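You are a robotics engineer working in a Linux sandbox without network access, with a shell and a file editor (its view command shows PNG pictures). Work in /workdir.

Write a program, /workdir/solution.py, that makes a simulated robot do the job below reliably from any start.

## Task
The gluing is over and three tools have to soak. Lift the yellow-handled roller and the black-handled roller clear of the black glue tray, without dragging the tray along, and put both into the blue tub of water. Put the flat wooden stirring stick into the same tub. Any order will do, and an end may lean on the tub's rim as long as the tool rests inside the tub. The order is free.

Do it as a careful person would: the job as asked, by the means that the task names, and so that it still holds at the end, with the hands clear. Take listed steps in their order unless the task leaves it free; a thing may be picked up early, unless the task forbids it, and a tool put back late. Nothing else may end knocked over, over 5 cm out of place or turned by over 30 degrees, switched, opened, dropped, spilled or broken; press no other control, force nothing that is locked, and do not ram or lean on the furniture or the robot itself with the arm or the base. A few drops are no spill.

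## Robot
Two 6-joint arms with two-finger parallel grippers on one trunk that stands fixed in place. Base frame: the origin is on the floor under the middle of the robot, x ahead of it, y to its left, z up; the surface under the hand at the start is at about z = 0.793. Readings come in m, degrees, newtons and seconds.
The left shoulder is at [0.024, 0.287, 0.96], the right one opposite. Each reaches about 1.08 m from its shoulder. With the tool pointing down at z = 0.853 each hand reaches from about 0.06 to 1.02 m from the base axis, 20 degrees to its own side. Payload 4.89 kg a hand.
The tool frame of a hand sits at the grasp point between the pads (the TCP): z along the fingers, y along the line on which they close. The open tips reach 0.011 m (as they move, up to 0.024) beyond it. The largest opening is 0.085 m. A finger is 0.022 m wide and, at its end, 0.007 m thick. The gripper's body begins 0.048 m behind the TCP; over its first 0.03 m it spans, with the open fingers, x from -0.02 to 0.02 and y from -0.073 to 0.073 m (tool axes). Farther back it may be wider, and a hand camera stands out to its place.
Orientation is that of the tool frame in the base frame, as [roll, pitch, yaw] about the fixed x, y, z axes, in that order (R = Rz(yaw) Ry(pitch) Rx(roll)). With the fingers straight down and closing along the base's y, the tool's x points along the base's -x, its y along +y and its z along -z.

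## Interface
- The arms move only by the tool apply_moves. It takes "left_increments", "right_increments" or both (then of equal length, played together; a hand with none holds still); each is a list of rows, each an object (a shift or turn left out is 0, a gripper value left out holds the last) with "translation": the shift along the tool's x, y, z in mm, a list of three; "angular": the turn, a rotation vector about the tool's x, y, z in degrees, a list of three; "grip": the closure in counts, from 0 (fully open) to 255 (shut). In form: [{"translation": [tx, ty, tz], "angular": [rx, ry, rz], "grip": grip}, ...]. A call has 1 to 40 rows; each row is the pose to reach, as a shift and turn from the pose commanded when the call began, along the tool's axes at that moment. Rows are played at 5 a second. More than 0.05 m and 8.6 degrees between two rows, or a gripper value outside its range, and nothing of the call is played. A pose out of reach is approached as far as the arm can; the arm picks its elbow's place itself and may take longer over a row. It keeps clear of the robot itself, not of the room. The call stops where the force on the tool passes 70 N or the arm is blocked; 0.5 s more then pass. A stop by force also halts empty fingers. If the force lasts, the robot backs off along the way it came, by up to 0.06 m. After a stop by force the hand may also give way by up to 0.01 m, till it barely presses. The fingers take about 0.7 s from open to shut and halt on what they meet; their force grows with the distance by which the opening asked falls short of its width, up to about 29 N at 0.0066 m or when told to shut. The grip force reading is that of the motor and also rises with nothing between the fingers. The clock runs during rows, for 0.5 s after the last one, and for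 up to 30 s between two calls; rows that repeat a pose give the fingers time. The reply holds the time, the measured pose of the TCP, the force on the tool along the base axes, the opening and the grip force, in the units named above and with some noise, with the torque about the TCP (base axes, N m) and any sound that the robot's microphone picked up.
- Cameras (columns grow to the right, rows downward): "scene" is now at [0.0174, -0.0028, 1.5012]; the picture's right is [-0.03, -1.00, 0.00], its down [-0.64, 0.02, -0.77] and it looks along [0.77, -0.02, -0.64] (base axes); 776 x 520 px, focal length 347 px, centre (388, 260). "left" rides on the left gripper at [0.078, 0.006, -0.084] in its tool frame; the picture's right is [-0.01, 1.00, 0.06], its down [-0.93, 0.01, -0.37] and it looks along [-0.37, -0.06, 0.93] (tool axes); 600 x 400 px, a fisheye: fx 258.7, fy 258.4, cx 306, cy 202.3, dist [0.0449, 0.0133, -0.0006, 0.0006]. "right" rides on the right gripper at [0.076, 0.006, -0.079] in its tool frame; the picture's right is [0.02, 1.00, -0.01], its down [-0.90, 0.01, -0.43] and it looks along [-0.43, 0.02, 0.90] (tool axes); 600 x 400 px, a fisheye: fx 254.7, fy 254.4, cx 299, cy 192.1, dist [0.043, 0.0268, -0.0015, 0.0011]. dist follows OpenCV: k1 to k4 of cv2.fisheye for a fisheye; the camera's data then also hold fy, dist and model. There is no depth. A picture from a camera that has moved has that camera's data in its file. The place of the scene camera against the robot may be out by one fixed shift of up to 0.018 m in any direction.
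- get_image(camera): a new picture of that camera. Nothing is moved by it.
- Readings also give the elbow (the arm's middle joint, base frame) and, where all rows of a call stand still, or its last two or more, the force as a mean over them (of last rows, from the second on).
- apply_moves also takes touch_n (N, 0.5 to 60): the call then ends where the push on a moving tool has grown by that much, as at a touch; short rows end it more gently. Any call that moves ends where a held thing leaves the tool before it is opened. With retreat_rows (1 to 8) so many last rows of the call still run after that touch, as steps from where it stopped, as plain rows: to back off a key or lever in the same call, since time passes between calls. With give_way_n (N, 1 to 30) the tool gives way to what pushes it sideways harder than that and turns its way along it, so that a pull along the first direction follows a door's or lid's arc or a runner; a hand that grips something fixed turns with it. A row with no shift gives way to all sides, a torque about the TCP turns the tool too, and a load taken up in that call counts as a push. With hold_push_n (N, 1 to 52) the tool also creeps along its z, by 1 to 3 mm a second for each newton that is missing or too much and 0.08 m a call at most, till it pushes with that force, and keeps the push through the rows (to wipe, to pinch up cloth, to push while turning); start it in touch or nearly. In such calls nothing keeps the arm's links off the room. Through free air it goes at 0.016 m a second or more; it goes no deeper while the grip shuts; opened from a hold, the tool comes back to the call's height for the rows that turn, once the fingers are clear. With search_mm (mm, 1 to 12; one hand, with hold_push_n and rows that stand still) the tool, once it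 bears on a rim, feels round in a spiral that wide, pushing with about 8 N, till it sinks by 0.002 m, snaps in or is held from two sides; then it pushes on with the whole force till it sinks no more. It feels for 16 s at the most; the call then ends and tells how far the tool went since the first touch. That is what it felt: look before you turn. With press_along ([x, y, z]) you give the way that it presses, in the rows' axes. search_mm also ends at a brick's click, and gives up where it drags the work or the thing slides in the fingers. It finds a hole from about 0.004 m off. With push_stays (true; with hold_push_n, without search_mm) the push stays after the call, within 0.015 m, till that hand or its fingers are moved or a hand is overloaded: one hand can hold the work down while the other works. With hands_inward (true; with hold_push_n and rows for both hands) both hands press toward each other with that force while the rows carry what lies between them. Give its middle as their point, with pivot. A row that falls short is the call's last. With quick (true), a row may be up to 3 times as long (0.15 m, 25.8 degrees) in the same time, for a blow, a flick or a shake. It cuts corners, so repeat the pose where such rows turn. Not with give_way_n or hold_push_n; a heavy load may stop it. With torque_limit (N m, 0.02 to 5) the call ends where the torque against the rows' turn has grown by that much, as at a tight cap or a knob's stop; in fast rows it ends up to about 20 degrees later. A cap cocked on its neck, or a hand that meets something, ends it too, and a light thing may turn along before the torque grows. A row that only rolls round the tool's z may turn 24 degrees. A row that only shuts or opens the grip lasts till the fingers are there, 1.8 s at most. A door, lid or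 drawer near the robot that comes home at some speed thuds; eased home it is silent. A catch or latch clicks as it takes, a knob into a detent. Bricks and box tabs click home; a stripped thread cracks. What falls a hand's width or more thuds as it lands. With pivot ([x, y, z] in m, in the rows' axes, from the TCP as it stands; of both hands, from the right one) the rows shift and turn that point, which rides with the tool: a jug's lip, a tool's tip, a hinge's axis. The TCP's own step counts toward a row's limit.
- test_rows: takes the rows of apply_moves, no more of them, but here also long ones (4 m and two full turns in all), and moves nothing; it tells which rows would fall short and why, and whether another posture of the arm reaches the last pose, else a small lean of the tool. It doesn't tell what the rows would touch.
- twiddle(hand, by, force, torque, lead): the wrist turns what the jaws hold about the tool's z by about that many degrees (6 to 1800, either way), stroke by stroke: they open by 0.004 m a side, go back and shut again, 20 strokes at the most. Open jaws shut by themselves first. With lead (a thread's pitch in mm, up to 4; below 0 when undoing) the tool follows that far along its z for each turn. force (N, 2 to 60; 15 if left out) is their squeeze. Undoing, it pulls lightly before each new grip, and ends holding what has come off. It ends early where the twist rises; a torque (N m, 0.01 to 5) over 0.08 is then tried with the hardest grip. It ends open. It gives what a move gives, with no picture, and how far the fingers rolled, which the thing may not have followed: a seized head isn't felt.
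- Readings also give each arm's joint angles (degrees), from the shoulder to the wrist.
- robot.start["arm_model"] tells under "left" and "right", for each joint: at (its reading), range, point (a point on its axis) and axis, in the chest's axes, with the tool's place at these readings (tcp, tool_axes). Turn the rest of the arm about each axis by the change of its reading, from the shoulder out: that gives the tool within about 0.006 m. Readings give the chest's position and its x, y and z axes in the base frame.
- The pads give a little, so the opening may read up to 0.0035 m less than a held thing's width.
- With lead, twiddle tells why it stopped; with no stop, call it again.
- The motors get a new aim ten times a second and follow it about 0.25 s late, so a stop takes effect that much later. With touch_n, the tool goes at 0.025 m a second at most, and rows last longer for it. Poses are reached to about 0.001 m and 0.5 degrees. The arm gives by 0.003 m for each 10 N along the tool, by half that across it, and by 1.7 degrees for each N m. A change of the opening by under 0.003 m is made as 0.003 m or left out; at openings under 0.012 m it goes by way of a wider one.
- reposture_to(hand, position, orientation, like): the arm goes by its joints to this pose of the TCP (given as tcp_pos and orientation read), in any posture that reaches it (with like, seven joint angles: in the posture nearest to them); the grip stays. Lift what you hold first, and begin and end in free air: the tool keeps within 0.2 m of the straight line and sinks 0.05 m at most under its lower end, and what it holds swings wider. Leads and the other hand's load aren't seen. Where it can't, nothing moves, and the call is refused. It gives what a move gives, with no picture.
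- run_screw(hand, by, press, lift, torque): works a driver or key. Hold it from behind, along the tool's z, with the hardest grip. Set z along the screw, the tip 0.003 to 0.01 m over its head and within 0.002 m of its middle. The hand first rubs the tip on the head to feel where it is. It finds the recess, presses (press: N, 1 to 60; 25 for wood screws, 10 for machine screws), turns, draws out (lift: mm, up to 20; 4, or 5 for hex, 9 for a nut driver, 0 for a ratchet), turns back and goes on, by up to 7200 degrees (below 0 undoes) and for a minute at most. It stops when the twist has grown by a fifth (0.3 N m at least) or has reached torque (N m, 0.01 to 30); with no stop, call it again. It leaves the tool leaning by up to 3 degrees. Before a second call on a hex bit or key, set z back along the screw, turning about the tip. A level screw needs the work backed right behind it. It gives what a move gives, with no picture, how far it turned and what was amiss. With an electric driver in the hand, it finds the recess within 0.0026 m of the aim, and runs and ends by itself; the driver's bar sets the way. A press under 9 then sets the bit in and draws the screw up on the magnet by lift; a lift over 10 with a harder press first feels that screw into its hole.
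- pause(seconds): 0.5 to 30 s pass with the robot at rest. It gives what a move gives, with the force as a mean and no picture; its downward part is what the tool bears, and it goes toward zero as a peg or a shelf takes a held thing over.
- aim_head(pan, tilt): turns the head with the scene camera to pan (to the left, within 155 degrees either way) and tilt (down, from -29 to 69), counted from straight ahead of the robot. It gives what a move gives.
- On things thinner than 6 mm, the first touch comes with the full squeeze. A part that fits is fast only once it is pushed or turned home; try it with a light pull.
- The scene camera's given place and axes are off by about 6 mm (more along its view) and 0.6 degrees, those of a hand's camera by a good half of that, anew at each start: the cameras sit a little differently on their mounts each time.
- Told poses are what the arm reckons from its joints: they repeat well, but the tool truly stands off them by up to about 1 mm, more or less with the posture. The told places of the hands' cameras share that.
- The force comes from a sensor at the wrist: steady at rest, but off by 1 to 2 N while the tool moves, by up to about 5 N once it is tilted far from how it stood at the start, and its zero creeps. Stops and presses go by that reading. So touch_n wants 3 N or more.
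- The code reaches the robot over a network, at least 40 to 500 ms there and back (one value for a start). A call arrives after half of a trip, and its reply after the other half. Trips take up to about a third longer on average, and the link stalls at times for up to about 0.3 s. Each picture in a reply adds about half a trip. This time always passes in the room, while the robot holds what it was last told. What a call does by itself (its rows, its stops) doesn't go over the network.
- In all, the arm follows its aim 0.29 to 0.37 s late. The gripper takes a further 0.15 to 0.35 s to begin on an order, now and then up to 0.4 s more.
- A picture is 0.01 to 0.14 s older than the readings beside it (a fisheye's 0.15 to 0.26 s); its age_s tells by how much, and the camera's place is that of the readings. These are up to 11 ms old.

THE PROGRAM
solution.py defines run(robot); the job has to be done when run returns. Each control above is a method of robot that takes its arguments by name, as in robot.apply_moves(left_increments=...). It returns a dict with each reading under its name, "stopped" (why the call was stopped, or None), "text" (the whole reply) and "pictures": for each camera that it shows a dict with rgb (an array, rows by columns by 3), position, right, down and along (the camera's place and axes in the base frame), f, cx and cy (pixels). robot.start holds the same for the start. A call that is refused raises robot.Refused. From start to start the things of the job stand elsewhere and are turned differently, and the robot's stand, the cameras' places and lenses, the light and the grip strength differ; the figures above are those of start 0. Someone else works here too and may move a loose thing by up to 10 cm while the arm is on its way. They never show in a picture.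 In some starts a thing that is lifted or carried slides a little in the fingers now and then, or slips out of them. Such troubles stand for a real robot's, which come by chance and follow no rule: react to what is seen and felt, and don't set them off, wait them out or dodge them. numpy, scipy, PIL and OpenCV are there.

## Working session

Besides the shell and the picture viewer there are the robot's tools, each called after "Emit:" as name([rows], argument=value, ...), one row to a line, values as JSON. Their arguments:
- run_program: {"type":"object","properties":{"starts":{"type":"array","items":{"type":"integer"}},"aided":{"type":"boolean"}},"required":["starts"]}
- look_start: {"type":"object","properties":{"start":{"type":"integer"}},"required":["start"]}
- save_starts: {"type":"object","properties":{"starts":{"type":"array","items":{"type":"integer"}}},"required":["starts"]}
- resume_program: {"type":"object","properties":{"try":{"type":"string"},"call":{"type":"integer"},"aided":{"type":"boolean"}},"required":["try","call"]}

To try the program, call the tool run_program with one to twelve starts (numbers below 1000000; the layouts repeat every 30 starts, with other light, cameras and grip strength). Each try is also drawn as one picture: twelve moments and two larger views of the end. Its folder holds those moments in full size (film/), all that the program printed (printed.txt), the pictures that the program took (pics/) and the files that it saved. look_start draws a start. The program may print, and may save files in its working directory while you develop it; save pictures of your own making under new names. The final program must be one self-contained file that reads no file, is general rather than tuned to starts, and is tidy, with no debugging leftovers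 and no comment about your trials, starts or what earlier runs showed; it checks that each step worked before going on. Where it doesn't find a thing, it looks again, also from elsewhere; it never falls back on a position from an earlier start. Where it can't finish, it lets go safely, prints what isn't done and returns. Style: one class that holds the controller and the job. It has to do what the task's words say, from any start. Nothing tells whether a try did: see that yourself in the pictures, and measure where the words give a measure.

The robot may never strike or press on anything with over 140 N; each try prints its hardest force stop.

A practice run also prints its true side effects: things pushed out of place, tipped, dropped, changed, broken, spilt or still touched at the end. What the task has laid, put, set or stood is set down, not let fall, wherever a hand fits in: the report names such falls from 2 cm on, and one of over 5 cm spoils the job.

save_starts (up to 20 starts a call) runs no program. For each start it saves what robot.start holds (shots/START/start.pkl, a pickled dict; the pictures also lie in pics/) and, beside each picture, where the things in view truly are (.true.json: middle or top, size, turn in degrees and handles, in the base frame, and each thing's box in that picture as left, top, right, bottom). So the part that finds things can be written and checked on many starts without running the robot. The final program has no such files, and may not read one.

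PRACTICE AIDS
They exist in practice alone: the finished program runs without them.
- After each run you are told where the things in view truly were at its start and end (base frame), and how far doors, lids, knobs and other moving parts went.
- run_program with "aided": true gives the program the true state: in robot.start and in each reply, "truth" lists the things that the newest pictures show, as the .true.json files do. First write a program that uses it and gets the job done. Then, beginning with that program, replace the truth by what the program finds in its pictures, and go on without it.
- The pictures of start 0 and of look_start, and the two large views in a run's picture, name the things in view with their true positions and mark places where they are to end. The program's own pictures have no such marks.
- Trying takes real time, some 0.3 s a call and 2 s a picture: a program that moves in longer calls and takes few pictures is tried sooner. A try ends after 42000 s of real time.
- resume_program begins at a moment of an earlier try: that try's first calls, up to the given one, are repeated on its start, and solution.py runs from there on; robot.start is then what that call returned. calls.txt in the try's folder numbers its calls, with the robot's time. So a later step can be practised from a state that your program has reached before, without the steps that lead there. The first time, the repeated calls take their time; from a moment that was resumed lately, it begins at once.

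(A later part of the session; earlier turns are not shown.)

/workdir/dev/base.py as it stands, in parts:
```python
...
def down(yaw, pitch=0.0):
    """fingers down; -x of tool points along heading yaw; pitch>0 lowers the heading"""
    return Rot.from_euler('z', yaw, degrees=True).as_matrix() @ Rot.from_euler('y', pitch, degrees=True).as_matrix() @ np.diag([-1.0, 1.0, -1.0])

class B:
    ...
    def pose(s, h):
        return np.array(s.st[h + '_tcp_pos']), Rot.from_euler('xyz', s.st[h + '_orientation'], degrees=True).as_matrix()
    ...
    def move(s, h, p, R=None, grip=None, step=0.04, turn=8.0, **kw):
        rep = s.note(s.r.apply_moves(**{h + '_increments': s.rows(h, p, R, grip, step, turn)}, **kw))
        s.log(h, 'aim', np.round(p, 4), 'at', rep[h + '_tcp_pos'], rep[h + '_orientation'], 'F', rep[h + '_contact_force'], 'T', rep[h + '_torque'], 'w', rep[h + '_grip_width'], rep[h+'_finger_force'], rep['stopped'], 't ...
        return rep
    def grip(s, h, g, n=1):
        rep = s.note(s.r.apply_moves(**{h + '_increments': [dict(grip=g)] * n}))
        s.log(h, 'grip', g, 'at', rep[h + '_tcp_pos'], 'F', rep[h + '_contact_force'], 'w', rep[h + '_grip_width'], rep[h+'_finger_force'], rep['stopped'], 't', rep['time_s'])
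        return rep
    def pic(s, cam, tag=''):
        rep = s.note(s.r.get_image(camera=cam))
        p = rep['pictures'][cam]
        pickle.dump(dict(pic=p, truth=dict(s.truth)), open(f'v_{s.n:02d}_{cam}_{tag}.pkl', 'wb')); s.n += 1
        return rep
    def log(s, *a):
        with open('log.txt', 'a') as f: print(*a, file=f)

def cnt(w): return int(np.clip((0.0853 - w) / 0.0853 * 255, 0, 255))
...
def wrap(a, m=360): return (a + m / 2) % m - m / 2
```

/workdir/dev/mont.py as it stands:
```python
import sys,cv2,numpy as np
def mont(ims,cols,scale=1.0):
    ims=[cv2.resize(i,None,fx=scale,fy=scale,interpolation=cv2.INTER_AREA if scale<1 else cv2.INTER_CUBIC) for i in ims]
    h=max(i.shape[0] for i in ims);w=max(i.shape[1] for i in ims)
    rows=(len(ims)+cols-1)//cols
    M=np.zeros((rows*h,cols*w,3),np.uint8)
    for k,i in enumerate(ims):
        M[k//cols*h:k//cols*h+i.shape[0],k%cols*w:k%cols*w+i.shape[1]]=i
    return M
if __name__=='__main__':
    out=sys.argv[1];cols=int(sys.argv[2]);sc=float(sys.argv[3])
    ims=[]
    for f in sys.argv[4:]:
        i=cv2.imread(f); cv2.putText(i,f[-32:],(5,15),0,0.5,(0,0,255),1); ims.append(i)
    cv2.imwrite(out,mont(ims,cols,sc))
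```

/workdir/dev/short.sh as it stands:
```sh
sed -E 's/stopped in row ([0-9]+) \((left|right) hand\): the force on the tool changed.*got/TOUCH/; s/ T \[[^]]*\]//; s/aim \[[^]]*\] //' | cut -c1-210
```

```bash
cd /workdir && for s in 0 1 2 4 5 6 7 8 9 10; do echo == $s; grep -E "CHANGE held (bla|yel)|CHANGE free (rins|glue)|stopped in" runs/004_start$s/log.txt | grep -v "^right" | bash dev/short.sh | cut -c1-150; done; cat dev/base.py > solution.py; cat >> solution.py <<'E'

def run(robot):
    b = B(robot)
    S = 'stirring stick'
    z0 = b.truth['rinsing tub']['foot_top_z'][0]
    def cen(n):
        c = np.array(b.truth[n]['centre']); c[2] = z0; return c
    def rel():
        p, R = b.pose('right'); o = b.truth[S]
        return '%s t%d w%.1f f%.0f' % (np.round(R.T @ (np.array(o['centre']) - p) * 1000).astype(int).tolist(), o['tilt'], b.st['right_grip_width'] * 1000, b.st['right_finger_force'])
    b.move('right', [0.57, -0.3, z0 + 0.33], down(0))
    for up, g in ((0, cnt(0.015)), (0, cnt(0.015)), (0, 255), (0, 255), (0.002, cnt(0.015)), (0.002, 255)):
        for hgt in (0.14, 0.035):
            while True:
                c = cen(S); a = wrap(b.truth[S]['yaw'], 180)
                b.move('right', c + Z * hgt, down(a), cnt(0.03))
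                if np.linalg.norm(cen(S) - c) < 0.002: break
        b.move('right', c + Z * 0.01, down(a), touch_n=4, step=0.002)
        p, R = b.pose('right')
        if up: b.move('right', p + Z * up, down(a))
        b.grip('right', g); out = [rel()]
        for q in (c + Z * 0.06, [0.55, -0.4, z0 + 0.06], [0.55, -0.2, z0 + 0.06], [0.55, -0.4, z0 + 0.06], [0.55, -0.3, z0 + 0.06], [0.55, -0.3, z0 + 0.028]):
            b.move('right', q, down(a)); out.append(rel())
            if b.st['right_grip_width'] < 0.0165: break
        b.log('RES', up, g, '%.1f' % ((p[2] - z0) * 1000), ' | '.join(out))
        b.grip('right', cnt(0.03))
        if b.truth[S]['centre'][2] < z0: break
E
```

```text
== 0
left at [0.4841, -0.1095, 0.8955] [-179.7, -16.7, -160.1] F [0.8, 0.4, 0.8] w 0.0172 29.1 TOUCH t 75.6
left at [0.7257, -0.0884, 0.8963] [179.9, -16.9, 19.8] F [-1.7, -1.1, 1.1] w 0.0172 29.1 TOUCH t 115.9
== 1
left at [0.5295, 0.0266, 0.9057] [-179.9, -16.7, -94.0] F [0.2, 0.0, -0.2] w 0.0172 61.8 TOUCH t 55.9
left at [0.6086, 0.2561, 0.9064] [180.0, -17.2, 85.7] F [-0.4, -0.3, 1.7] w 0.0172 62.2 TOUCH t 86.7
== 2
left at [0.5027, -0.1142, 0.8934] [179.9, -17.3, -119.8] F [-0.6, 0.2, 0.2] w 0.0173 45.4 TOUCH t 68.4
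left at [0.6755, 0.0572, 0.8931] [179.9, -17.0, 60.2] F [0.7, -0.4, 0.5] w 0.0173 45.0 TOUCH t 104.8
== 4
   CHANGE held black glue roller [-0.079 -0.01   0.01 ] [-0.078 -0.011  0.02 ] [0.532, -0.155, 0.947] -157.0 27
   CHANGE held black glue roller [-0.078 -0.011  0.02 ] [-0.079 -0.011  0.014] [0.536, -0.157, 0.874] -156.0 23
left at [0.5174, -0.0872, 0.9104] [-179.9, -16.9, 113.7] F [1.7, 0.3, 0.3] w 0.0173 37.4 TOUCH t 63.0
   CHANGE held yellow glue roller [-0.079 -0.011  0.01 ] [-0.078 -0.011  0.015] [0.826, 0.206, 0.868] -86.0 6
   CHANGE held yellow glue roller [-0.078 -0.011  0.015] [-0.078 -0.012  0.018] [0.537, -0.26, 0.952] 22.0 24
   CHANGE held yellow glue roller [-0.078 -0.012  0.018] [-0.079 -0.011  0.012] [0.536, -0.259, 0.877] 21.0 22
left at [0.5553, -0.3291, 0.9115] [179.9, -17.2, -66.0] F [0.4, 1.1, 1.1] w 0.0173 37.4 TOUCH t 99.5
== 5
left at [0.7271, 0.3447, 0.8578] [-179.8, 0.0, 167.1] F [0.3, 0.1, 0.7] w 0.0552 0.0 TOUCH t 78.3
   CHANGE free glue tray [0.884 0.296 0.815] [0.885 0.293 0.815] [0.885, 0.293, 0.815] -89.0 0
   CHANGE held black glue roller [-0.08  -0.011  0.018] [-0.078 -0.011  0.029] [0.663, 0.189, 0.952] -55.0 11
   CHANGE held black glue roller [-0.078 -0.011  0.029] [-0.079 -0.012  0.027] [0.478, 0.029, 0.933] -8.0 28
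left at [0.4576, -0.0361, 0.9181] [-179.8, -16.7, -98.3] F [-1.2, 0.2, 1.3] w 0.0171 56.8 TOUCH t 93.4
   CHANGE free glue tray [0.885 0.293 0.815] [0.886 0.296 0.815] [0.886, 0.296, 0.815] -89.0 0
   CHANGE held yellow glue roller [0.079 0.012 0.01 ] [0.079 0.01  0.014] [0.532, 0.118, 0.861] 172.0 22
left at [0.5522, 0.1876, 0.8972] [179.8, 17.0, -97.9] F [0.4, 1.2, -1.1] w 0.0171 57.2 TOUCH t 127.3
== 6
   CHANGE held black glue roller [-0.078 -0.01   0.009] [-0.077 -0.011  0.016] [0.478, 0.024, 0.952] -32.0 25
   CHANGE held black glue roller [-0.077 -0.011  0.016] [-0.078 -0.011  0.009] [0.481, 0.027, 0.869] -33.0 23
left at [0.4332, -0.0286, 0.9003] [-179.9, -16.8, -122.1] F [-0.3, 0.4, 0.6] w 0.0172 36.3 TOUCH t 56.8
   CHANGE held yellow glue roller [-0.079 -0.01   0.011] [-0.078 -0.011  0.014] [0.816, 0.114, 0.868] -96.0 5
left at [0.6114, 0.137, 0.9089] [179.8, -16.8, 58.2] F [0.3, -0.2, -0.5] w 0.0172 37.4 TOUCH t 87.5
== 7
   CHANGE held black glue roller [-0.079 -0.009  0.01 ] [-0.078 -0.01   0.013] [0.678, 0.17, 0.983] -133.0 5
left at [0.543, 0.1292, 0.9124] [179.8, -16.8, 90.7] F [-0.4, -0.2, 0.0] w 0.0173 54.8 TOUCH t 59.4
left at [0.7205, 0.2614, 0.8725] [-179.9, -0.2, 173.8] F [0.1, 0.1, 1.4] w 0.0552 0.1 TOUCH t 75.6
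   CHANGE free glue tray [0.892 0.3   0.83 ] [0.89  0.291 0.83 ] [0.89, 0.291, 0.83] -85.0 0
   CHANGE held yellow glue roller [-0.08  -0.011  0.017] [-0.08  -0.011  0.02 ] [0.493, -0.037, 0.955] 1.0 21
left at [0.4833, -0.1081, 0.9956] [-179.8, -16.2, -89.2] F [0.9, 0.2, 1.2] w 0.0175 54.5 TOUCH t 87.0
== 8
left at [0.4592, 0.2337, 0.8981] [-179.8, -16.8, -179.1] F [0.2, -0.4, 0.7] w 0.0171 93.7 TOUCH t 95.0
   CHANGE held yellow glue roller [-0.078 -0.01   0.01 ] [-0.078 -0.012  0.013] [0.624, 0.185, 0.951] 91.0 22
left at [0.6937, 0.1758, 0.899] [-179.8, -16.7, 0.7] F [-0.7, 0.5, 0.2] w 0.0171 94.8 TOUCH t 135.4
== 9
   CHANGE held black glue roller [-0.08  -0.01   0.011] [-0.079 -0.011  0.015] [0.49, 0.22, 0.868] -67.0 22
left at [0.4196, 0.2019, 0.9049] [-179.8, -16.8, -157.1] F [-0.3, 0.1, 0.5] w 0.0172 48.0 TOUCH t 58.3
   CHANGE held yellow glue roller [-0.078 -0.01   0.01 ] [-0.078 -0.011  0.014] [0.701, 0.186, 0.973] -167.0 7
   CHANGE held yellow glue roller [-0.078 -0.011  0.014] [-0.077 -0.011  0.02 ] [0.593, 0.219, 0.947] 113.0 28
left at [0.6607, 0.2352, 0.9195] [179.8, -16.8, 23.0] F [0.3, 0.2, 0.5] w 0.0172 47.5 TOUCH t 89.4
== 10
left at [0.4577, 0.0617, 0.9057] [179.9, -16.6, -141.0] F [0.8, 0.9, 1.1] w 0.0172 69.6 TOUCH t 80.7
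left at [0.6793, 0.1609, 0.9053] [179.8, -16.8, 38.9] F [-1.4, -0.5, 0.7] w 0.0172 69.6 TOUCH t 120.0
```

Emit:
run_program(starts=[5,8,9], aided=true)

```text
start 5: the program ran to its end; ended at 95 s after 59 calls; force stops 0; side effects: the hand isn't clear of stirrer; picture: runs/005_start5/film.png
truly, at the start (base frame, m): yellow glue roller middle [0.791, 0.22, 0.843], turned 87.0 degrees; rinsing tub middle [0.494, 0.077, 0.832], turned -98.0 degrees; black glue roller middle [0.801, 0.32, 0.844], turned -103.0 degrees; stirring stick middle [0.448, -0.287, 0.794], turned 116.0 degrees; roller nap middle [0.67, 0.216, 0.838], turned to -1.5 degrees (shut 0.0, open 360.0)
truly, at the end (base frame, m): yellow glue roller middle [0.791, 0.22, 0.843], turned 87.0 degrees; rinsing tub middle [0.494, 0.077, 0.832], turned -98.0 degrees; black glue roller middle [0.801, 0.32, 0.844], turned -103.0 degrees; stirring stick middle [0.549, -0.3, 0.794], turned 114.0 degrees; rubber stamp middle [0.726, -0.475, 0.831], turned -90.0 degrees; ribbon drawer middle [0.582, -0.515, 0.694], slid to 0.0 (shut 0.0, open 0.3); stationery drawer middle [0.581, -0.003, 0.694], slid to 0.0 (shut 0.0, open 0.3); order card middle [0.717, -0.595, 0.792], turned -87.0 degrees; plain gift box middle [0.851, -0.264, 0.928], turned -90.0 degrees; steel spacing ruler middle [0.85, -0.091, 0.792], turned 0.0 degrees; orange squeegee middle [0.789, -0.019, 0.795], turned -124.0 degrees; ink pad middle [0.886, -0.494, 0.8], turned -90.0 degrees; roller nap middle [0.67, 0.216, 0.838], turned to -1.5 degrees (shut 0.0, open 360.0); top drawer unit drawer middle [0.679, -0.495, 0.498], slid to 0.0 (shut 0.0, open 0.455); sponge middle [0.847, -0.614, 0.808]
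truly, parts that move: roller nap turns from 0 (shut) to 360 (open) degrees: -1.5 at the start, -1.5 to -1.5 on the way, -1.5 at the end; ribbon drawer slides from 0 (shut) to 300 (open) mm: 0 at the start, 0 to 0 on the way, 0 at the end; stationery drawer slides from 0 (shut) to 300 (open) mm: 0 at the start, 0 to 0 on the way, 0 at the end; top drawer unit drawer slides from 0 (shut) to 455 (open) mm: 0 at the start, 0 to 0 on the way, 0 at the end; spray bottle trigger turns from 0 (shut) to 20 (open) degrees: -0 at the start, -0 to -0 on the way, -0 at the end

start 8: the program ran to its end; ended at 99 s after 56 calls; force stops 0; side effects: stirring stick was let fall 3 cm into its place; picture: runs/005_start8/film.png
truly, at the start (base frame, m): yellow glue roller middle [0.85, 0.276, 0.848], turned -90.0 degrees; rinsing tub middle [0.576, 0.216, 0.836], turned -179.0 degrees; black glue roller middle [0.85, 0.37, 0.848], turned -90.0 degrees; stirring stick middle [0.564, -0.351, 0.798], turned 157.0 degrees; paper scrap middle [0.496, 0.67, 0.799], its own corners [[0.507, 0.681, 0.799], [0.482, 0.676, 0.799], [0.486, 0.659, 0.799], [0.511, 0.665, 0.799]], 100% lying open; cardboard glue board middle [0.754, 0.686, 0.8], turned -90.0 degrees; orange squeegee middle [0.769, 0.027, 0.799], turned -105.0 degrees; tool drawer middle [0.643, 0.604, 0.698], slid to 0.0 (shut 0.0, open 0.3); plain gift box middle [0.89, -0.235, 0.932], turned -90.0 degrees; glue tray middle [0.948, 0.339, 0.819], turned -90.0 degrees
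truly, at the end (base frame, m): yellow glue roller middle [0.85, 0.276, 0.848], turned -90.0 degrees; rinsing tub middle [0.576, 0.216, 0.836], turned -179.0 degrees; black glue roller middle [0.85, 0.37, 0.848], turned -90.0 degrees; stirring stick middle [0.543, -0.315, 0.798], turned 159.0 degrees; ribbon drawer middle [0.643, -0.471, 0.698], slid to 0.0 (shut 0.0, open 0.3); rubber stamp middle [0.788, -0.431, 0.835], turned -90.0 degrees; order card middle [0.778, -0.551, 0.796], turned -87.0 degrees; paper scrap middle [0.496, 0.67, 0.799], its own corners [[0.507, 0.681, 0.799], [0.482, 0.676, 0.799], [0.486, 0.659, 0.799], [0.511, 0.665, 0.799]], 100% lying open; plain gift box middle [0.89, -0.235, 0.932], turned -90.0 degrees; stationery drawer middle [0.643, 0.041, 0.698], slid to 0.0 (shut 0.0, open 0.3); cardboard glue board middle [0.754, 0.686, 0.8], turned -90.0 degrees; orange squeegee middle [0.769, 0.027, 0.799], turned -105.0 degrees; top drawer unit drawer middle [0.74, -0.451, 0.502], slid to 0.0 (shut 0.0, open 0.455); tool drawer middle [0.643, 0.604, 0.698], slid to 0.0 (shut 0.0, open 0.3); order card middle [0.778, -0.686, 0.796], turned -94.0 degrees; sponge middle [0.908, -0.571, 0.812]
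truly, parts that move: tool drawer slides from 0 (shut) to 300 (open) mm: 0 at the start, 0 to 0 on the way, 0 at the end; ribbon drawer slides from 0 (shut) to 300 (open) mm: 0 at the start, 0 to 0 on the way, 0 at the end; top drawer unit drawer slides from 0 (shut) to 455 (open) mm: 0 at the start, 0 to 0 on the way, 0 at the end; stationery drawer slides from 0 (shut) to 300 (open) mm: 0 at the start, 0 to 0 on the way, 0 at the end

start 9: the program ran to its end; ended at 95 s after 61 calls; force stops 0; side effects: stirring stick was let fall 3 cm into its place; picture: runs/005_start9/film.png
truly, at the start (base frame, m): yellow glue roller middle [0.805, 0.289, 0.851], turned -87.0 degrees; rinsing tub middle [0.535, 0.229, 0.838], turned 23.0 degrees; black glue roller middle [0.8, 0.382, 0.851], turned -87.0 degrees; stirring stick middle [0.675, -0.173, 0.8], turned 135.0 degrees
truly, at the end (base frame, m): yellow glue roller middle [0.805, 0.289, 0.851], turned -87.0 degrees; rinsing tub middle [0.535, 0.229, 0.838], turned 23.0 degrees; black glue roller middle [0.8, 0.382, 0.851], turned -87.0 degrees; stirring stick middle [0.552, -0.298, 0.808], turned 137.0 degrees; ribbon drawer middle [0.649, -0.466, 0.701], slid to 0.0 (shut 0.0, open 0.3); rubber stamp middle [0.791, -0.418, 0.837], turned -87.0 degrees; order card middle [0.788, -0.539, 0.799], turned -84.0 degrees; stationery drawer middle [0.621, 0.046, 0.701], slid to 0.0 (shut 0.0, open 0.3); plain gift box middle [0.905, -0.202, 0.934], turned -87.0 degrees; orange squeegee middle [0.777, 0.034, 0.802], turned -80.0 degrees; ink pad middle [0.952, -0.429, 0.807], turned -87.0 degrees; top drawer unit drawer middle [0.745, -0.441, 0.505], slid to 0.0 (shut 0.0, open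 0.455); steel spacing ruler middle [0.895, -0.028, 0.799], turned 3.0 degrees; sponge middle [0.919, -0.551, 0.815]
truly, parts that move: stationery drawer slides from 0 (shut) to 300 (open) mm: 0 at the start, 0 to 0 on the way, 0 at the end; ribbon drawer slides from 0 (shut) to 300 (open) mm: 0 at the start, 0 to 0 on the way, 0 at the end; top drawer unit drawer slides from 0 (shut) to 455 (open) mm: 0 at the start, 0 to 0 on the way, 0 at the end
```

```bash
cd /workdir && for s in 5 8 9; do echo == $s; grep RES runs/005_start$s/log.txt; done
```

```text
== 5
RES 0 210 23.6 [-1, -1, 22] t0 w17.9 f17 | [-1, 0, 22] t0 w17.9 f16 | [0, 0, 23] t1 w17.9 f17 | [-13, 13, 58] t180 w14.3 f0
RES 0 210 23.7 [0, -1, 22] t180 w17.9 f16 | [1, 0, 22] t180 w17.9 f17 | [1, 0, 23] t180 w17.9 f16 | [-59, -30, 58] t180 w15.1 f0
RES 0 255 23.9 [0, 0, 22] t180 w17.9 f56 | [-1, 0, 22] t180 w17.9 f57 | [0, -1, 23] t180 w17.9 f57 | [0, 0, 24] t180 w17.9 f57 | [-1, 0, 24] t179 w17.9 f57 | [0, -1, 24] t180 w17.9 f56 | [-1, 0, 24] t180 w17.9 f57
RES 0 255 23.7 [0, 0, 22] t180 w17.9 f57 | [0, 0, 23] t180 w17.9 f57 | [1, 45, 58] t0 w0.0 f43
RES 0.002 210 23.8 [0, 0, 24] t0 w17.9 f16 | [-1, 0, 24] t0 w17.9 f16 | [-1, 0, 24] t1 w17.9 f16 | [0, 0, 24] t0 w17.9 f16 | [0, 0, 24] t1 w17.9 f16 | [-1, 0, 24] t0 w17.9 f16 | [0, -1, 24] t0 w17.9 f16
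RES 0.002 255 23.7 [0, 0, 24] t0 w17.9 f57 | [0, -1, 24] t1 w17.9 f57 | [0, 0, 24] t0 w17.9 f56 | [0, 0, 24] t0 w17.9 f57 | [0, 0, 24] t0 w17.9 f57 | [0, 0, 24] t0 w17.9 f57 | [0, 0, 24] t1 w17.9 f57
== 8
RES 0 210 23.7 [1, 0, 22] t0 w17.8 f26 | [0, -1, 22] t0 w17.8 f27 | [0, 0, 23] t0 w17.8 f27 | [-13, -4, 58] t180 w14.0 f0
RES 0 210 23.5 [0, -1, 22] t180 w17.8 f32 | [-1, 0, 23] t180 w17.8 f32 | [0, -1, 23] t180 w17.8 f32 | [0, 0, 22] t180 w17.8 f32 | [0, 0, 23] t180 w17.8 f32 | [-1, 0, 22] t180 w17.8 f33 | [0, 0, 22] t180 w17.8 f32
RES 0 255 23.5 [0, 0, 22] t180 w17.8 f94 | [0, 0, 22] t180 w17.8 f95 | [0, 0, 23] t179 w17.8 f94 | [0, 0, 22] t180 w17.8 f95 | [0, 0, 23] t180 w17.8 f95 | [0, -1, 22] t180 w17.8 f95 | [0, -1, 23] t180 w17.8 f95
RES 0 255 23.4 [1, 0, 22] t180 w17.8 f95 | [0, 0, 23] t180 w17.8 f95 | [1, -1, 22] t180 w17.8 f95 | [1, -1, 23] t180 w17.8 f95 | [1, 0, 22] t180 w17.8 f95 | [1, 0, 22] t180 w17.8 f95 | [0, 0, 22] t179 w17.8 f94
RES 0.002 210 23.6 [-1, 0, 24] t180 w17.8 f31 | [1, -15, 58] t5 w13.6 f0
RES 0.002 255 23.4 [0, 0, 24] t0 w17.8 f95 | [1, -1, 58] t0 w0.0 f52
== 9
RES 0 210 24.0 [0, -1, 22] t0 w18.0 f17 | [0, 0, 22] t0 w18.0 f18 | [0, 0, 22] t1 w18.0 f22 | [0, 0, 22] t0 w18.0 f22 | [52, 50, 58] t0 w15.6 f0
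RES 0 210 24.3 [0, 0, 22] t0 w18.0 f18 | [0, 0, 22] t0 w18.0 f18 | [-1, 0, 22] t0 w18.0 f17 | [0, 0, 23] t0 w18.0 f18 | [0, 0, 22] t0 w18.0 f18 | [0, 0, 22] t0 w18.0 f18 | [-1, 0, 22] t0 w18.0 f18
RES 0 255 24.0 [1, 0, 22] t0 w18.0 f47 | [0, 0, 23] t0 w18.0 f48 | [0, 0, 22] t0 w18.0 f48 | [1, 0, 22] t0 w18.0 f48 | [1, 0, 22] t0 w18.0 f48 | [1, 0, 23] t0 w18.0 f48 | [1, -1, 23] t0 w18.0 f48
RES 0 255 23.9 [1, 0, 21] t0 w18.0 f48 | [1, 0, 22] t0 w18.0 f48 | [1, 0, 22] t0 w18.0 f48 | [1, 0, 23] t0 w18.0 f48 | [0, 0, 24] t0 w18.0 f48 | [0, 0, 24] t0 w18.0 f49 | [1, 0, 23] t0 w18.0 f48
RES 0.002 210 24.1 [0, 0, 23] t0 w18.0 f17 | [1, 0, 23] t0 w18.0 f18 | [1, 0, 23] t1 w18.0 f21 | [1, 0, 24] t1 w18.0 f22 | [1, 0, 23] t0 w18.0 f21 | [0, 2, 51] t91 w12.8 f0
RES 0.002 255 24.2 [1, 0, 16] t90 w4.0 f44 | [1, -1, 16] t90 w4.0 f44
```

```bash
cd /workdir && cat dev/base.py > solution.py; cat >> solution.py <<'E'

def run(robot):
    b = B(robot)
    S = 'stirring stick'
    z0 = b.truth['rinsing tub']['foot_top_z'][0]
    def cen(n):
        c = np.array(b.truth[n]['centre']); c[2] = z0; return c
    def rel():
        p, R = b.pose('right'); o = b.truth[S]
        r = R.T @ (np.array(o['centre']) - p) * 1000
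        return '%.0f,%.0f t%d w%.0f' % (r[0], r[2], o['tilt'], b.st['right_grip_width'] * 1000)
    b.move('right', [0.57, -0.3, z0 + 0.33], down(0))
    for g in (255, cnt(0.014), 255, cnt(0.014)):
        for hgt in (0.14, 0.035):
            while True:
                c = cen(S); a = wrap(b.truth[S]['yaw'] - 30, 180) + 30
                b.move('right', c + Z * hgt, down(a), cnt(0.03))
                if np.linalg.norm(cen(S) - c) < 0.002: break
        b.move('right', c + Z * 0.01, down(a), touch_n=4, step=0.002)
        p, R = b.pose('right'); zt = p[2] - 0.0238
        b.grip('right', g); out = [rel()]
        b.move('right', p + Z * 0.005, down(a))
        c = np.array([0.55, -0.33, zt]); a = 90
        b.move('right', c + Z * 0.029, down(a), step=0.02); out.append(rel())
        for th in (20, -25, 10):
            R = down(a, th)
            tip = c + Z * (0.002 + 0.011 * abs(np.sin(np.radians(th))))
            b.move('right', tip - R[:, 2] * 0.024, R, turn=4); out.append('R' + rel() + ' F%.0f' % b.st['right_contact_force'][2])
        b.move('right', c + Z * 0.04, down(a), turn=4); out.append(rel()); b.pic('right', 'seated')
        for q in (c + Z * 0.06, [0.55, -0.4, z0 + 0.06], [0.55, -0.25, z0 + 0.06], [0.55, -0.4, z0 + 0.06], [0.55, -0.25, z0 + 0.06], [0.55, -0.4, z0 + 0.06], [0.55, -0.3, z0 + 0.06], [0.55, -0.3, z0 + 0.028]):
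            b.move('right', q, down(a)); out.append(rel())
            if b.st['right_grip_width'] < 0.0165: break
        b.log('RES', g, ' | '.join(out))
        b.grip('right', cnt(0.03))
        if b.truth[S]['centre'][2] < z0: break
E
```

```text
(no output)
```

Emit:
run_program(starts=[1,5,8], aided=true)

```text
start 1: the program ran to its end; ended at 119 s after 81 calls; force stops 0; side effects: the hand isn't clear of stirrer; picture: runs/006_start1/film.png
truly, at the start (base frame, m): yellow glue roller middle [0.819, 0.263, 0.855], turned -84.0 degrees; rinsing tub middle [0.557, 0.142, 0.843], turned 86.0 degrees; black glue roller middle [0.81, 0.357, 0.855], turned -85.0 degrees; stirring stick middle [0.632, -0.327, 0.805], turned 117.0 degrees
truly, at the end (base frame, m): yellow glue roller middle [0.819, 0.263, 0.855], turned -84.0 degrees; rinsing tub middle [0.557, 0.142, 0.843], turned 86.0 degrees; black glue roller middle [0.81, 0.357, 0.855], turned -85.0 degrees; stirring stick middle [0.549, -0.301, 0.805], turned 90.0 degrees; ribbon drawer middle [0.604, -0.48, 0.705], slid to 0.0 (shut 0.0, open 0.3); rubber stamp middle [0.749, -0.442, 0.842], turned -91.0 degrees; order card middle [0.737, -0.562, 0.803], turned -88.0 degrees; stationery drawer middle [0.612, 0.032, 0.705], slid to 0.0 (shut 0.0, open 0.3); orange squeegee middle [0.745, 0.018, 0.806], turned -82.0 degrees; plain gift box middle [0.877, -0.234, 0.939], turned -91.0 degrees; top drawer unit drawer middle [0.702, -0.462, 0.509], slid to 0.0 (shut 0.0, open 0.455); steel spacing ruler middle [0.879, -0.061, 0.803], turned -1.0 degrees; sponge middle [0.867, -0.584, 0.819]; order card middle [0.735, -0.697, 0.803], turned -95.0 degrees
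truly, parts that move: ribbon drawer slides from 0 (shut) to 300 (open) mm: 0 at the start, 0 to 0 on the way, 0 at the end; spray bottle trigger turns from 0 (shut) to 20 (open) degrees: -0 at the start, -0 to -0 on the way, -0 at the end; stationery drawer slides from 0 (shut) to 300 (open) mm: 0 at the start, 0 to 0 on the way, 0 at the end; top drawer unit drawer slides from 0 (shut) to 455 (open) mm: 0 at the start, 0 to 0 on the way, 0 at the end

start 5: the program ran to its end; ended at 140 s after 78 calls; force stops 0; side effects: the hand isn't clear of stirrer; picture: runs/006_start5/film.png
truly, at the start (base frame, m): yellow glue roller middle [0.791, 0.22, 0.843], turned 87.0 degrees; rinsing tub middle [0.494, 0.077, 0.832], turned -98.0 degrees; black glue roller middle [0.801, 0.32, 0.844], turned -103.0 degrees; stirring stick middle [0.448, -0.287, 0.794], turned 116.0 degrees; roller nap middle [0.67, 0.216, 0.838], turned to -1.5 degrees (shut 0.0, open 360.0)
truly, at the end (base frame, m): yellow glue roller middle [0.791, 0.22, 0.843], turned 87.0 degrees; rinsing tub middle [0.494, 0.077, 0.832], turned -98.0 degrees; black glue roller middle [0.801, 0.32, 0.844], turned -103.0 degrees; stirring stick middle [0.549, -0.302, 0.794], turned 90.0 degrees; rubber stamp middle [0.726, -0.475, 0.831], turned -90.0 degrees; ribbon drawer middle [0.582, -0.515, 0.694], slid to 0.0 (shut 0.0, open 0.3); stationery drawer middle [0.581, -0.003, 0.694], slid to 0.0 (shut 0.0, open 0.3); order card middle [0.717, -0.595, 0.792], turned -87.0 degrees; plain gift box middle [0.851, -0.264, 0.928], turned -90.0 degrees; steel spacing ruler middle [0.85, -0.091, 0.792], turned 0.0 degrees; orange squeegee middle [0.789, -0.019, 0.795], turned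 -124.0 degrees; top drawer unit drawer middle [0.679, -0.495, 0.498], slid to 0.0 (shut 0.0, open 0.455); roller nap middle [0.67, 0.216, 0.838], turned to -1.5 degrees (shut 0.0, open 360.0); sponge middle [0.847, -0.614, 0.808]
truly, parts that move: roller nap turns from 0 (shut) to 360 (open) degrees: -1.5 at the start, -1.5 to -1.5 on the way, -1.5 at the end; ribbon drawer slides from 0 (shut) to 300 (open) mm: 0 at the start, 0 to 0 on the way, 0 at the end; stationery drawer slides from 0 (shut) to 300 (open) mm: 0 at the start, 0 to 0 on the way, 0 at the end; top drawer unit drawer slides from 0 (shut) to 455 (open) mm: 0 at the start, 0 to 0 on the way, 0 at the end

start 8: the program ran to its end; ended at 143 s after 78 calls; force stops 0; side effects: none; picture: runs/006_start8/film.png
truly, at the start (base frame, m): yellow glue roller middle [0.85, 0.276, 0.848], turned -90.0 degrees; rinsing tub middle [0.576, 0.216, 0.836], turned -179.0 degrees; black glue roller middle [0.85, 0.37, 0.848], turned -90.0 degrees; stirring stick middle [0.564, -0.351, 0.798], turned 157.0 degrees; paper scrap middle [0.496, 0.67, 0.799], its own corners [[0.507, 0.681, 0.799], [0.482, 0.676, 0.799], [0.486, 0.659, 0.799], [0.511, 0.665, 0.799]], 100% lying open; cardboard glue board middle [0.754, 0.686, 0.8], turned -90.0 degrees; orange squeegee middle [0.769, 0.027, 0.799], turned -105.0 degrees; tool drawer middle [0.643, 0.604, 0.698], slid to 0.0 (shut 0.0, open 0.3); plain gift box middle [0.89, -0.235, 0.932], turned -90.0 degrees; glue tray middle [0.948, 0.339, 0.819], turned -90.0 degrees
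truly, at the end (base frame, m): yellow glue roller middle [0.85, 0.276, 0.848], turned -90.0 degrees; rinsing tub middle [0.576, 0.216, 0.836], turned -179.0 degrees; black glue roller middle [0.85, 0.37, 0.848], turned -90.0 degrees; stirring stick middle [0.551, -0.351, 0.798], turned -88.0 degrees; ribbon drawer middle [0.643, -0.471, 0.698], slid to 0.0 (shut 0.0, open 0.3); rubber stamp middle [0.788, -0.431, 0.835], turned -90.0 degrees; order card middle [0.778, -0.551, 0.796], turned -87.0 degrees; order card middle [0.778, -0.686, 0.796], turned -94.0 degrees; paper scrap middle [0.496, 0.67, 0.799], its own corners [[0.507, 0.681, 0.799], [0.482, 0.676, 0.799], [0.486, 0.659, 0.799], [0.511, 0.665, 0.799]], 100% lying open; ink pad middle [0.947, -0.451, 0.804], turned -90.0 degrees; sponge middle [0.908, -0.571, 0.812]; top drawer unit drawer middle [0.74, -0.451, 0.502], slid to 0.0 (shut 0.0, open 0.455); plain gift box middle [0.89, -0.235, 0.932], turned -90.0 degrees; cardboard glue board middle [0.754, 0.686, 0.8], turned -90.0 degrees; tool drawer middle [0.643, 0.604, 0.698], slid to 0.0 (shut 0.0, open 0.3); glue tray middle [0.948, 0.339, 0.819], turned -90.0 degrees
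truly, parts that move: tool drawer slides from 0 (shut) to 300 (open) mm: 0 at the start, 0 to 0 on the way, 0 at the end; ribbon drawer slides from 0 (shut) to 300 (open) mm: 0 at the start, 0 to 0 on the way, 0 at the end; top drawer unit drawer slides from 0 (shut) to 455 (open) mm: 0 at the start, 0 to 0 on the way, 0 at the end; stationery drawer slides from 0 (shut) to 300 (open) mm: 0 at the start, 0 to 0 on the way, 0 at the end
```

```bash
cd /workdir && for s in 1 5 8; do echo == $s; grep RES runs/006_start$s/log.txt; done
```

```text
== 1
RES 255 -0,22 t0 w18 | -0,22 t0 w18 | R0,22 t6 w18 F7 | R-1,20 t5 w18 F8 | R-1,19 t4 w18 F7 | 0,20 t3 w18 | -0,20 t4 w18 | -0,20 t4 w18 | -1,20 t4 w18 | -1,19 t4 w18 | -1,20 t4 w18 | -0,20 t4 w18 | -0,20 t4 w18 | -0,19 t4 w18
RES 213 0,22 t0 w18 | -0,22 t0 w18 | R-1,22 t4 w18 F3 | R-0,21 t5 w18 F3 | R0,19 t4 w18 F4 | 0,20 t5 w18 | 0,19 t6 w18 | 1,20 t6 w18 | -1,19 t5 w18 | -0,19 t5 w18 | 0,19 t5 w18 | -0,20 t6 w18 | -0,20 t5 w18 | 0,19 t5 w18
RES 255 -1,22 t0 w18 | -0,22 t0 w18 | R-1,22 t6 w18 F8 | R-1,19 t5 w18 F8 | R-0,20 t4 w18 F6 | 0,20 t4 w18 | -0,19 t4 w18 | -0,19 t4 w18 | -0,20 t4 w18 | -0,19 t4 w18 | -0,19 t4 w18 | 0,20 t4 w18 | 0,19 t5 w18 | -0,20 t5 w18
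RES 213 1,22 t0 w18 | 1,22 t0 w18 | R0,22 t4 w18 F3 | R1,21 t4 w18 F3 | R1,19 t4 w18 F4 | 0,20 t5 w18 | 1,20 t6 w18 | 1,20 t6 w18 | 1,20 t6 w18 | 1,20 t6 w18 | 1,20 t6 w18 | 1,20 t5 w18 | 1,20 t6 w18 | 0,20 t4 w18
== 5
RES 255 0,22 t0 w18 | 0,22 t0 w18 | R1,22 t5 w18 F4 | R-0,19 t6 w18 F6 | R1,19 t4 w18 F4 | -0,20 t5 w18 | 0,19 t5 w18 | 1,19 t5 w18 | 1,20 t5 w18 | 1,19 t5 w18 | 1,19 t5 w18 | 0,19 t5 w18 | 1,20 t5 w18 | 1,19 t4 w18
RES 213 1,22 t0 w18 | 1,22 t0 w18 | R1,23 t4 w18 F4 | R1,20 t5 w18 F4 | R1,20 t4 w18 F3 | 1,20 t6 w18 | 1,20 t6 w18 | 2,19 t6 w18 | 2,20 t6 w18 | 2,20 t6 w18 | 79,58 t0 w14
RES 255 0,23 t0 w18 | 1,23 t0 w18 | R1,22 t5 w18 F5 | R-1,19 t6 w18 F6 | R1,20 t4 w18 F4 | 1,19 t5 w18 | 1,19 t5 w18 | 1,19 t5 w18 | 1,19 t5 w18 | 1,19 t5 w18 | 1,20 t5 w18 | 0,22 t5 w18 | 0,22 t5 w18 | 1,22 t3 w18
RES 213 1,22 t0 w18 | 1,22 t1 w18 | R0,23 t5 w18 F2 | R0,21 t4 w18 F3 | R0,21 t4 w18 F2 | 1,20 t6 w18 | 1,21 t6 w18 | 1,20 t6 w18 | 1,19 t6 w18 | 0,22 t6 w18 | 1,21 t6 w18 | 0,24 t5 w18 | 1,24 t5 w18 | 1,24 t3 w18
== 8
RES 255 0,22 t0 w18 | 1,23 t1 w18 | R1,21 t5 w18 F4 | R-1,21 t4 w18 F5 | R1,20 t4 w18 F3 | 1,20 t5 w18 | 0,19 t5 w18 | 2,20 t1 w18 | 3,19 t0 w18 | 2,19 t0 w18 | 3,20 t1 w18 | 3,19 t0 w18 | 2,18 t0 w18 | 2,19 t0 w18
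RES 213 1,22 t0 w18 | 1,23 t1 w18 | R1,21 t5 w18 F3 | R0,21 t5 w18 F3 | R1,20 t3 w18 F1 | 1,20 t6 w18 | 1,20 t5 w18 | 1,20 t5 w18 | 1,21 t2 w18 | 1,20 t3 w18 | 1,21 t3 w18 | 1,20 t3 w18 | 1,20 t3 w18 | 1,21 t3 w18
RES 255 0,22 t0 w18 | 0,22 t0 w18 | R0,22 t5 w18 F4 | R-0,21 t4 w18 F5 | R-0,20 t3 w18 F3 | 0,19 t5 w18 | 0,20 t6 w18 | 0,23 t6 w18 | 1,23 t5 w18 | 1,22 t5 w18 | 0,23 t5 w18 | -0,23 t6 w18 | 36,58 t0 w0
RES 213 -1,22 t0 w18 | -1,22 t1 w18 | R-1,21 t4 w18 F2 | R-0,22 t5 w18 F3 | R-0,20 t3 w18 F1 | -0,20 t6 w18 | -0,20 t6 w18 | 0,22 t6 w18 | -0,23 t6 w18 | -0,22 t6 w18 | -0,24 t6 w18 | -50,58 t0 w14
```

```bash
cd /workdir && cat dev/base.py > solution.py; cat >> solution.py <<'E'

def run(robot):
    b = B(robot)
    S = 'stirring stick'
    z0 = b.truth['rinsing tub']['foot_top_z'][0]
    def cen(n):
        c = np.array(b.truth[n]['centre']); c[2] = z0; return c
    def rel():
        p, R = b.pose('right'); o = b.truth[S]
        r = R.T @ (np.array(o['centre']) - p) * 1000
        return '%.0f,%.1f t%d' % (r[0], r[2], o['tilt'])
    b.move('right', [0.57, -0.3, z0 + 0.33], down(0))
    for g, seq in ((255, (15, -15) * 4), (255, (10, -20, 25, -25, 25, -25, 25, -25)), (cnt(0.014), (10, -20, 25, -25, 25, -25, 25, -25)), (255, (10, -10) * 4), (255, (15, -35, 35, -35, 35))):
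        for hgt in (0.14, 0.035):
            while True:
                c = cen(S); a = wrap(b.truth[S]['yaw'] - 30, 180) + 30
                b.move('right', c + Z * hgt, down(a), cnt(0.03))
                if np.linalg.norm(cen(S) - c) < 0.002: break
        b.move('right', c + Z * 0.01, down(a), touch_n=4, step=0.002)
        p, R = b.pose('right'); zt = p[2] - 0.0238
        b.grip('right', g); out = [rel()]
        b.move('right', p + Z * 0.005, down(a))
        c = np.array([0.55, -0.33, zt]); a = 90
        b.move('right', c + Z * 0.029, down(a), step=0.02); out.append(rel())
        for th in seq:
            R = down(a, th)
            tip = c + Z * (0.002 + 0.011 * abs(np.sin(np.radians(th))))
            b.move('right', tip - R[:, 2] * 0.024, R, turn=5); out.append('R' + rel())
        b.move('right', c + Z * 0.05, down(a), turn=4); out.append(rel()); b.pic('right', 'seated')
        b.move('right', c + Z * 0.035, down(a), turn=4)
        b.log('RES', g, seq, ' | '.join(out))
        b.grip('right', cnt(0.03))
        if b.truth[S]['centre'][2] < z0: break
E
```

```text
(no output)
```

Emit:
run_program(starts=[0,1], aided=true)

```text
start 0: the program ran to its end; ended at 181 s after 88 calls; force stops 0; side effects: the hand isn't clear of stirrer; picture: runs/007_start0/film.png
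truly, at the start (base frame, m): yellow glue roller middle [0.868, 0.177, 0.845], turned -88.0 degrees; rinsing tub middle [0.601, -0.088, 0.833], turned -160.0 degrees; black glue roller middle [0.865, 0.271, 0.845], turned -88.0 degrees; stirring stick middle [0.701, -0.463, 0.795], turned -103.0 degrees
truly, at the end (base frame, m): yellow glue roller middle [0.868, 0.177, 0.845], turned -88.0 degrees; rinsing tub middle [0.601, -0.088, 0.833], turned -160.0 degrees; black glue roller middle [0.865, 0.271, 0.845], turned -88.0 degrees; stirring stick middle [0.551, -0.329, 0.795], turned -90.0 degrees; ribbon drawer middle [0.63, -0.563, 0.695], slid to 0.0 (shut 0.0, open 0.3); rubber stamp middle [0.776, -0.529, 0.832], turned -92.0 degrees; stationery drawer middle [0.652, -0.051, 0.695], slid to 0.0 (shut 0.0, open 0.3); orange squeegee middle [0.818, -0.075, 0.796], turned -99.0 degrees; order card middle [0.761, -0.648, 0.793], turned -89.0 degrees; plain gift box middle [0.912, -0.316, 0.929], turned -100.0 degrees; steel spacing ruler middle [0.917, -0.151, 0.793], turned -3.0 degrees; top drawer unit drawer middle [0.728, -0.547, 0.499], slid to 0.0 (shut 0.0, open 0.455)
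truly, parts that move: ribbon drawer slides from 0 (shut) to 300 (open) mm: 0 at the start, 0 to 0 on the way, 0 at the end; spray bottle trigger turns from 0 (shut) to 20 (open) degrees: -0 at the start, -0 to -0 on the way, -0 at the end; top drawer unit drawer slides from 0 (shut) to 455 (open) mm: 0 at the start, 0 to 0 on the way, 0 at the end; stationery drawer slides from 0 (shut) to 300 (open) mm: 0 at the start, 0 to 0 on the way, 0 at the end

start 1: the program ran to its end; ended at 145 s after 88 calls; force stops 0; side effects: the hand isn't clear of stirrer; picture: runs/007_start1/film.png
truly, at the start (base frame, m): yellow glue roller middle [0.819, 0.263, 0.855], turned -84.0 degrees; rinsing tub middle [0.557, 0.142, 0.843], turned 86.0 degrees; black glue roller middle [0.81, 0.357, 0.855], turned -85.0 degrees; stirring stick middle [0.632, -0.327, 0.805], turned 117.0 degrees
truly, at the end (base frame, m): yellow glue roller middle [0.819, 0.263, 0.855], turned -84.0 degrees; rinsing tub middle [0.557, 0.142, 0.843], turned 86.0 degrees; black glue roller middle [0.81, 0.357, 0.855], turned -85.0 degrees; stirring stick middle [0.549, -0.324, 0.805], turned 90.0 degrees; ribbon drawer middle [0.604, -0.48, 0.705], slid to 0.0 (shut 0.0, open 0.3); rubber stamp middle [0.749, -0.442, 0.842], turned -91.0 degrees; order card middle [0.737, -0.562, 0.803], turned -88.0 degrees; ink pad middle [0.909, -0.465, 0.811], turned -91.0 degrees; plain gift box middle [0.877, -0.234, 0.939], turned -91.0 degrees; top drawer unit drawer middle [0.702, -0.462, 0.509], slid to 0.0 (shut 0.0, open 0.455); stationery drawer middle [0.612, 0.032, 0.705], slid to 0.0 (shut 0.0, open 0.3); orange squeegee middle [0.745, 0.018, 0.806], turned -82.0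 degrees; sponge middle [0.867, -0.584, 0.819]; order card middle [0.735, -0.697, 0.803], turned -95.0 degrees; steel spacing ruler middle [0.879, -0.061, 0.803], turned -1.0 degrees
truly, parts that move: ribbon drawer slides from 0 (shut) to 300 (open) mm: 0 at the start, 0 to 0 on the way, 0 at the end; spray bottle trigger turns from 0 (shut) to 20 (open) degrees: -0 at the start, -0 to -0 on the way, -0 at the end; stationery drawer slides from 0 (shut) to 300 (open) mm: 0 at the start, 0 to 0 on the way, 0 at the end; top drawer unit drawer slides from 0 (shut) to 455 (open) mm: 0 at the start, 0 to 0 on the way, 0 at the end
```

```bash
cd /workdir && for s in 0 1; do echo == $s; grep RES runs/007_start$s/log.txt; done
```

```text
== 0
RES 255 (15, -15, 15, -15, 15, -15, 15, -15) -1,21.9 t0 | -1,22.2 t0 | R-1,21.6 t3 | R-0,21.7 t3 | R-0,19.3 t4 | R-1,19.1 t5 | R-1,17.8 t5 | R-0,17.6 t6 | R-1,16.2 t6 | R-0,16.6 t7 | -0,16.3 t8
RES 255 (10, -20, 25, -25, 25, -25, 25, -25) 1,22.0 t0 | 0,22.2 t1 | R1,22.0 t3 | R1,21.4 t4 | R0,22.7 t3 | R1,21.3 t4 | R1,17.8 t6 | R1,17.0 t6 | R2,17.1 t7 | R1,15.4 t8 | 1,14.8 t17
RES 213 (10, -20, 25, -25, 25, -25, 25, -25) 0,22.0 t0 | 0,21.9 t1 | R-0,21.7 t3 | R1,21.4 t3 | R-0,20.2 t5 | R0,18.6 t6 | R1,17.4 t7 | R0,16.3 t7 | R-0,14.7 t8 | R1,13.6 t9 | -0,14.3 t16
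RES 255 (10, -10, 10, -10, 10, -10, 10, -10) 1,21.8 t0 | 0,22.2 t1 | R0,21.9 t3 | R1,21.2 t3 | R0,20.1 t3 | R-0,19.6 t4 | R0,19.0 t5 | R0,17.9 t5 | R0,17.4 t5 | R0,17.7 t5 | 1,17.2 t4
RES 255 (15, -35, 35, -35, 35) -0,21.9 t0 | 1,22.4 t1 | R-1,22.7 t2 | R1,24.3 t3 | R0,20.6 t6 | R-0,17.5 t7 | R2,15.5 t8 | 1,16.5 t19
== 1
RES 255 (15, -15, 15, -15, 15, -15, 15, -15) -1,22.0 t0 | -0,22.3 t0 | R-1,21.3 t5 | R-1,21.1 t3 | R-1,20.0 t4 | R-1,18.9 t4 | R-1,18.0 t5 | R-1,18.1 t5 | R-1,17.9 t6 | R-1,17.1 t6 | -1,16.7 t5
RES 255 (10, -20, 25, -25, 25, -25, 25, -25) -0,21.9 t0 | -0,22.4 t0 | R-0,22.4 t5 | R-0,21.8 t3 | R-0,20.2 t5 | R-0,18.0 t6 | R1,17.1 t7 | R-0,17.0 t7 | R0,15.6 t8 | R-0,13.8 t8 | -0,14.1 t12
RES 213 (10, -20, 25, -25, 25, -25, 25, -25) 0,21.9 t0 | -0,22.3 t0 | R0,21.9 t4 | R1,22.0 t3 | R0,21.2 t4 | R-0,18.5 t6 | R0,17.9 t7 | R-0,17.3 t7 | R1,16.2 t7 | R0,14.7 t8 | -0,15.0 t16
RES 255 (10, -10, 10, -10, 10, -10, 10, -10) -0,21.9 t0 | 0,22.0 t0 | R-0,22.5 t5 | R-0,21.6 t3 | R-0,20.4 t3 | R-1,20.1 t4 | R-0,19.3 t4 | R-1,19.0 t4 | R-0,18.8 t4 | R-0,18.5 t5 | -0,18.9 t1
RES 255 (15, -35, 35, -35, 35) -1,22.1 t0 | -0,21.8 t0 | R-2,21.7 t5 | R-1,21.6 t4 | R0,18.7 t8 | R-2,17.5 t8 | R0,14.5 t8 | -0,15.1 t21
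```

```bash
cd /workdir && head -12 runs/007_start0/log.txt | bash dev/short.sh; grep -v RES runs/007_start0/log.txt | python3 -c "
import sys,re
for l in sys.stdin:
    m=re.search(r'F \[([^]]*)\]',l)
    f=[float(x) for x in m.group(1).split(',')]
    if abs(f[0])>1.8: print(l[:150])
"; ls runs/007_start0/film | tr '\n' ' '; python3 dev/mont.py dev/m1.png 3 0.6 $(ls runs/007_start0/film/* | sed -n '1p;2p;3p;10p;11p;12p')
```

```text
right at [0.57, -0.3007, 1.1232] [179.8, -0.1, 179.9] F [0.9, -0.5, 0.0] w 0.0853 0.1 None t 1.6
right at [0.7018, -0.4628, 0.934] [-179.8, 0.0, -102.9] F [0.4, 0.0, 0.3] w 0.0304 0.0 None t 4.6
right at [0.7009, -0.4635, 0.8275] [-180.0, 0.0, -103.0] F [-0.1, -0.3, 0.2] w 0.0304 0.0 None t 6.4
right at [0.7008, -0.4636, 0.8161] [-180.0, 0.0, -103.0] F [0.5, 0.6, 1.0] w 0.0304 0.1 TOUCH t 9.1
right grip 255 at [0.7009, -0.4636, 0.8169] F [0.6, 0.6, 2.5] w 0.018 28.6 None t 10.8
right at [0.7009, -0.4633, 0.8203] [-180.0, 0.0, -103.0] F [0.5, 0.7, 0.2] w 0.018 28.7 None t 12.1
right at [0.5497, -0.3298, 0.8212] [179.9, -0.1, -90.3] F [0.1, 0.1, 0.1] w 0.018 29.0 None t 15.5
right at [0.5506, -0.3236, 0.8212] [179.9, -14.7, -89.6] F [-1.2, 0.3, 1.8] w 0.018 28.9 None t 17.2
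right at [0.5498, -0.3368, 0.8209] [-179.6, 14.3, -90.2] F [0.0, 1.1, 1.6] w 0.018 28.8 None t 19.5
right at [0.5498, -0.3234, 0.8197] [179.9, -14.5, -89.8] F [-0.5, 0.6, 0.9] w 0.018 28.8 None t 21.8
right at [0.5504, -0.3364, 0.8203] [-179.9, 14.5, -90.1] F [-0.3, 0.6, 1.8] w 0.018 28.8 None t 24.1
right at [0.5498, -0.3233, 0.8204] [179.9, -14.5, -90.0] F [-0.3, 0.4, 2.2] w 0.018 29.0 None t 26.4
00_0s.png 01_17s.png 02_31s.png 03_48s.png 04_59s.png 05_78s.png 06_90s.png 07_108s.png 08_120s.png 09_142s.png 10_160s.png 11_181s.png 
```

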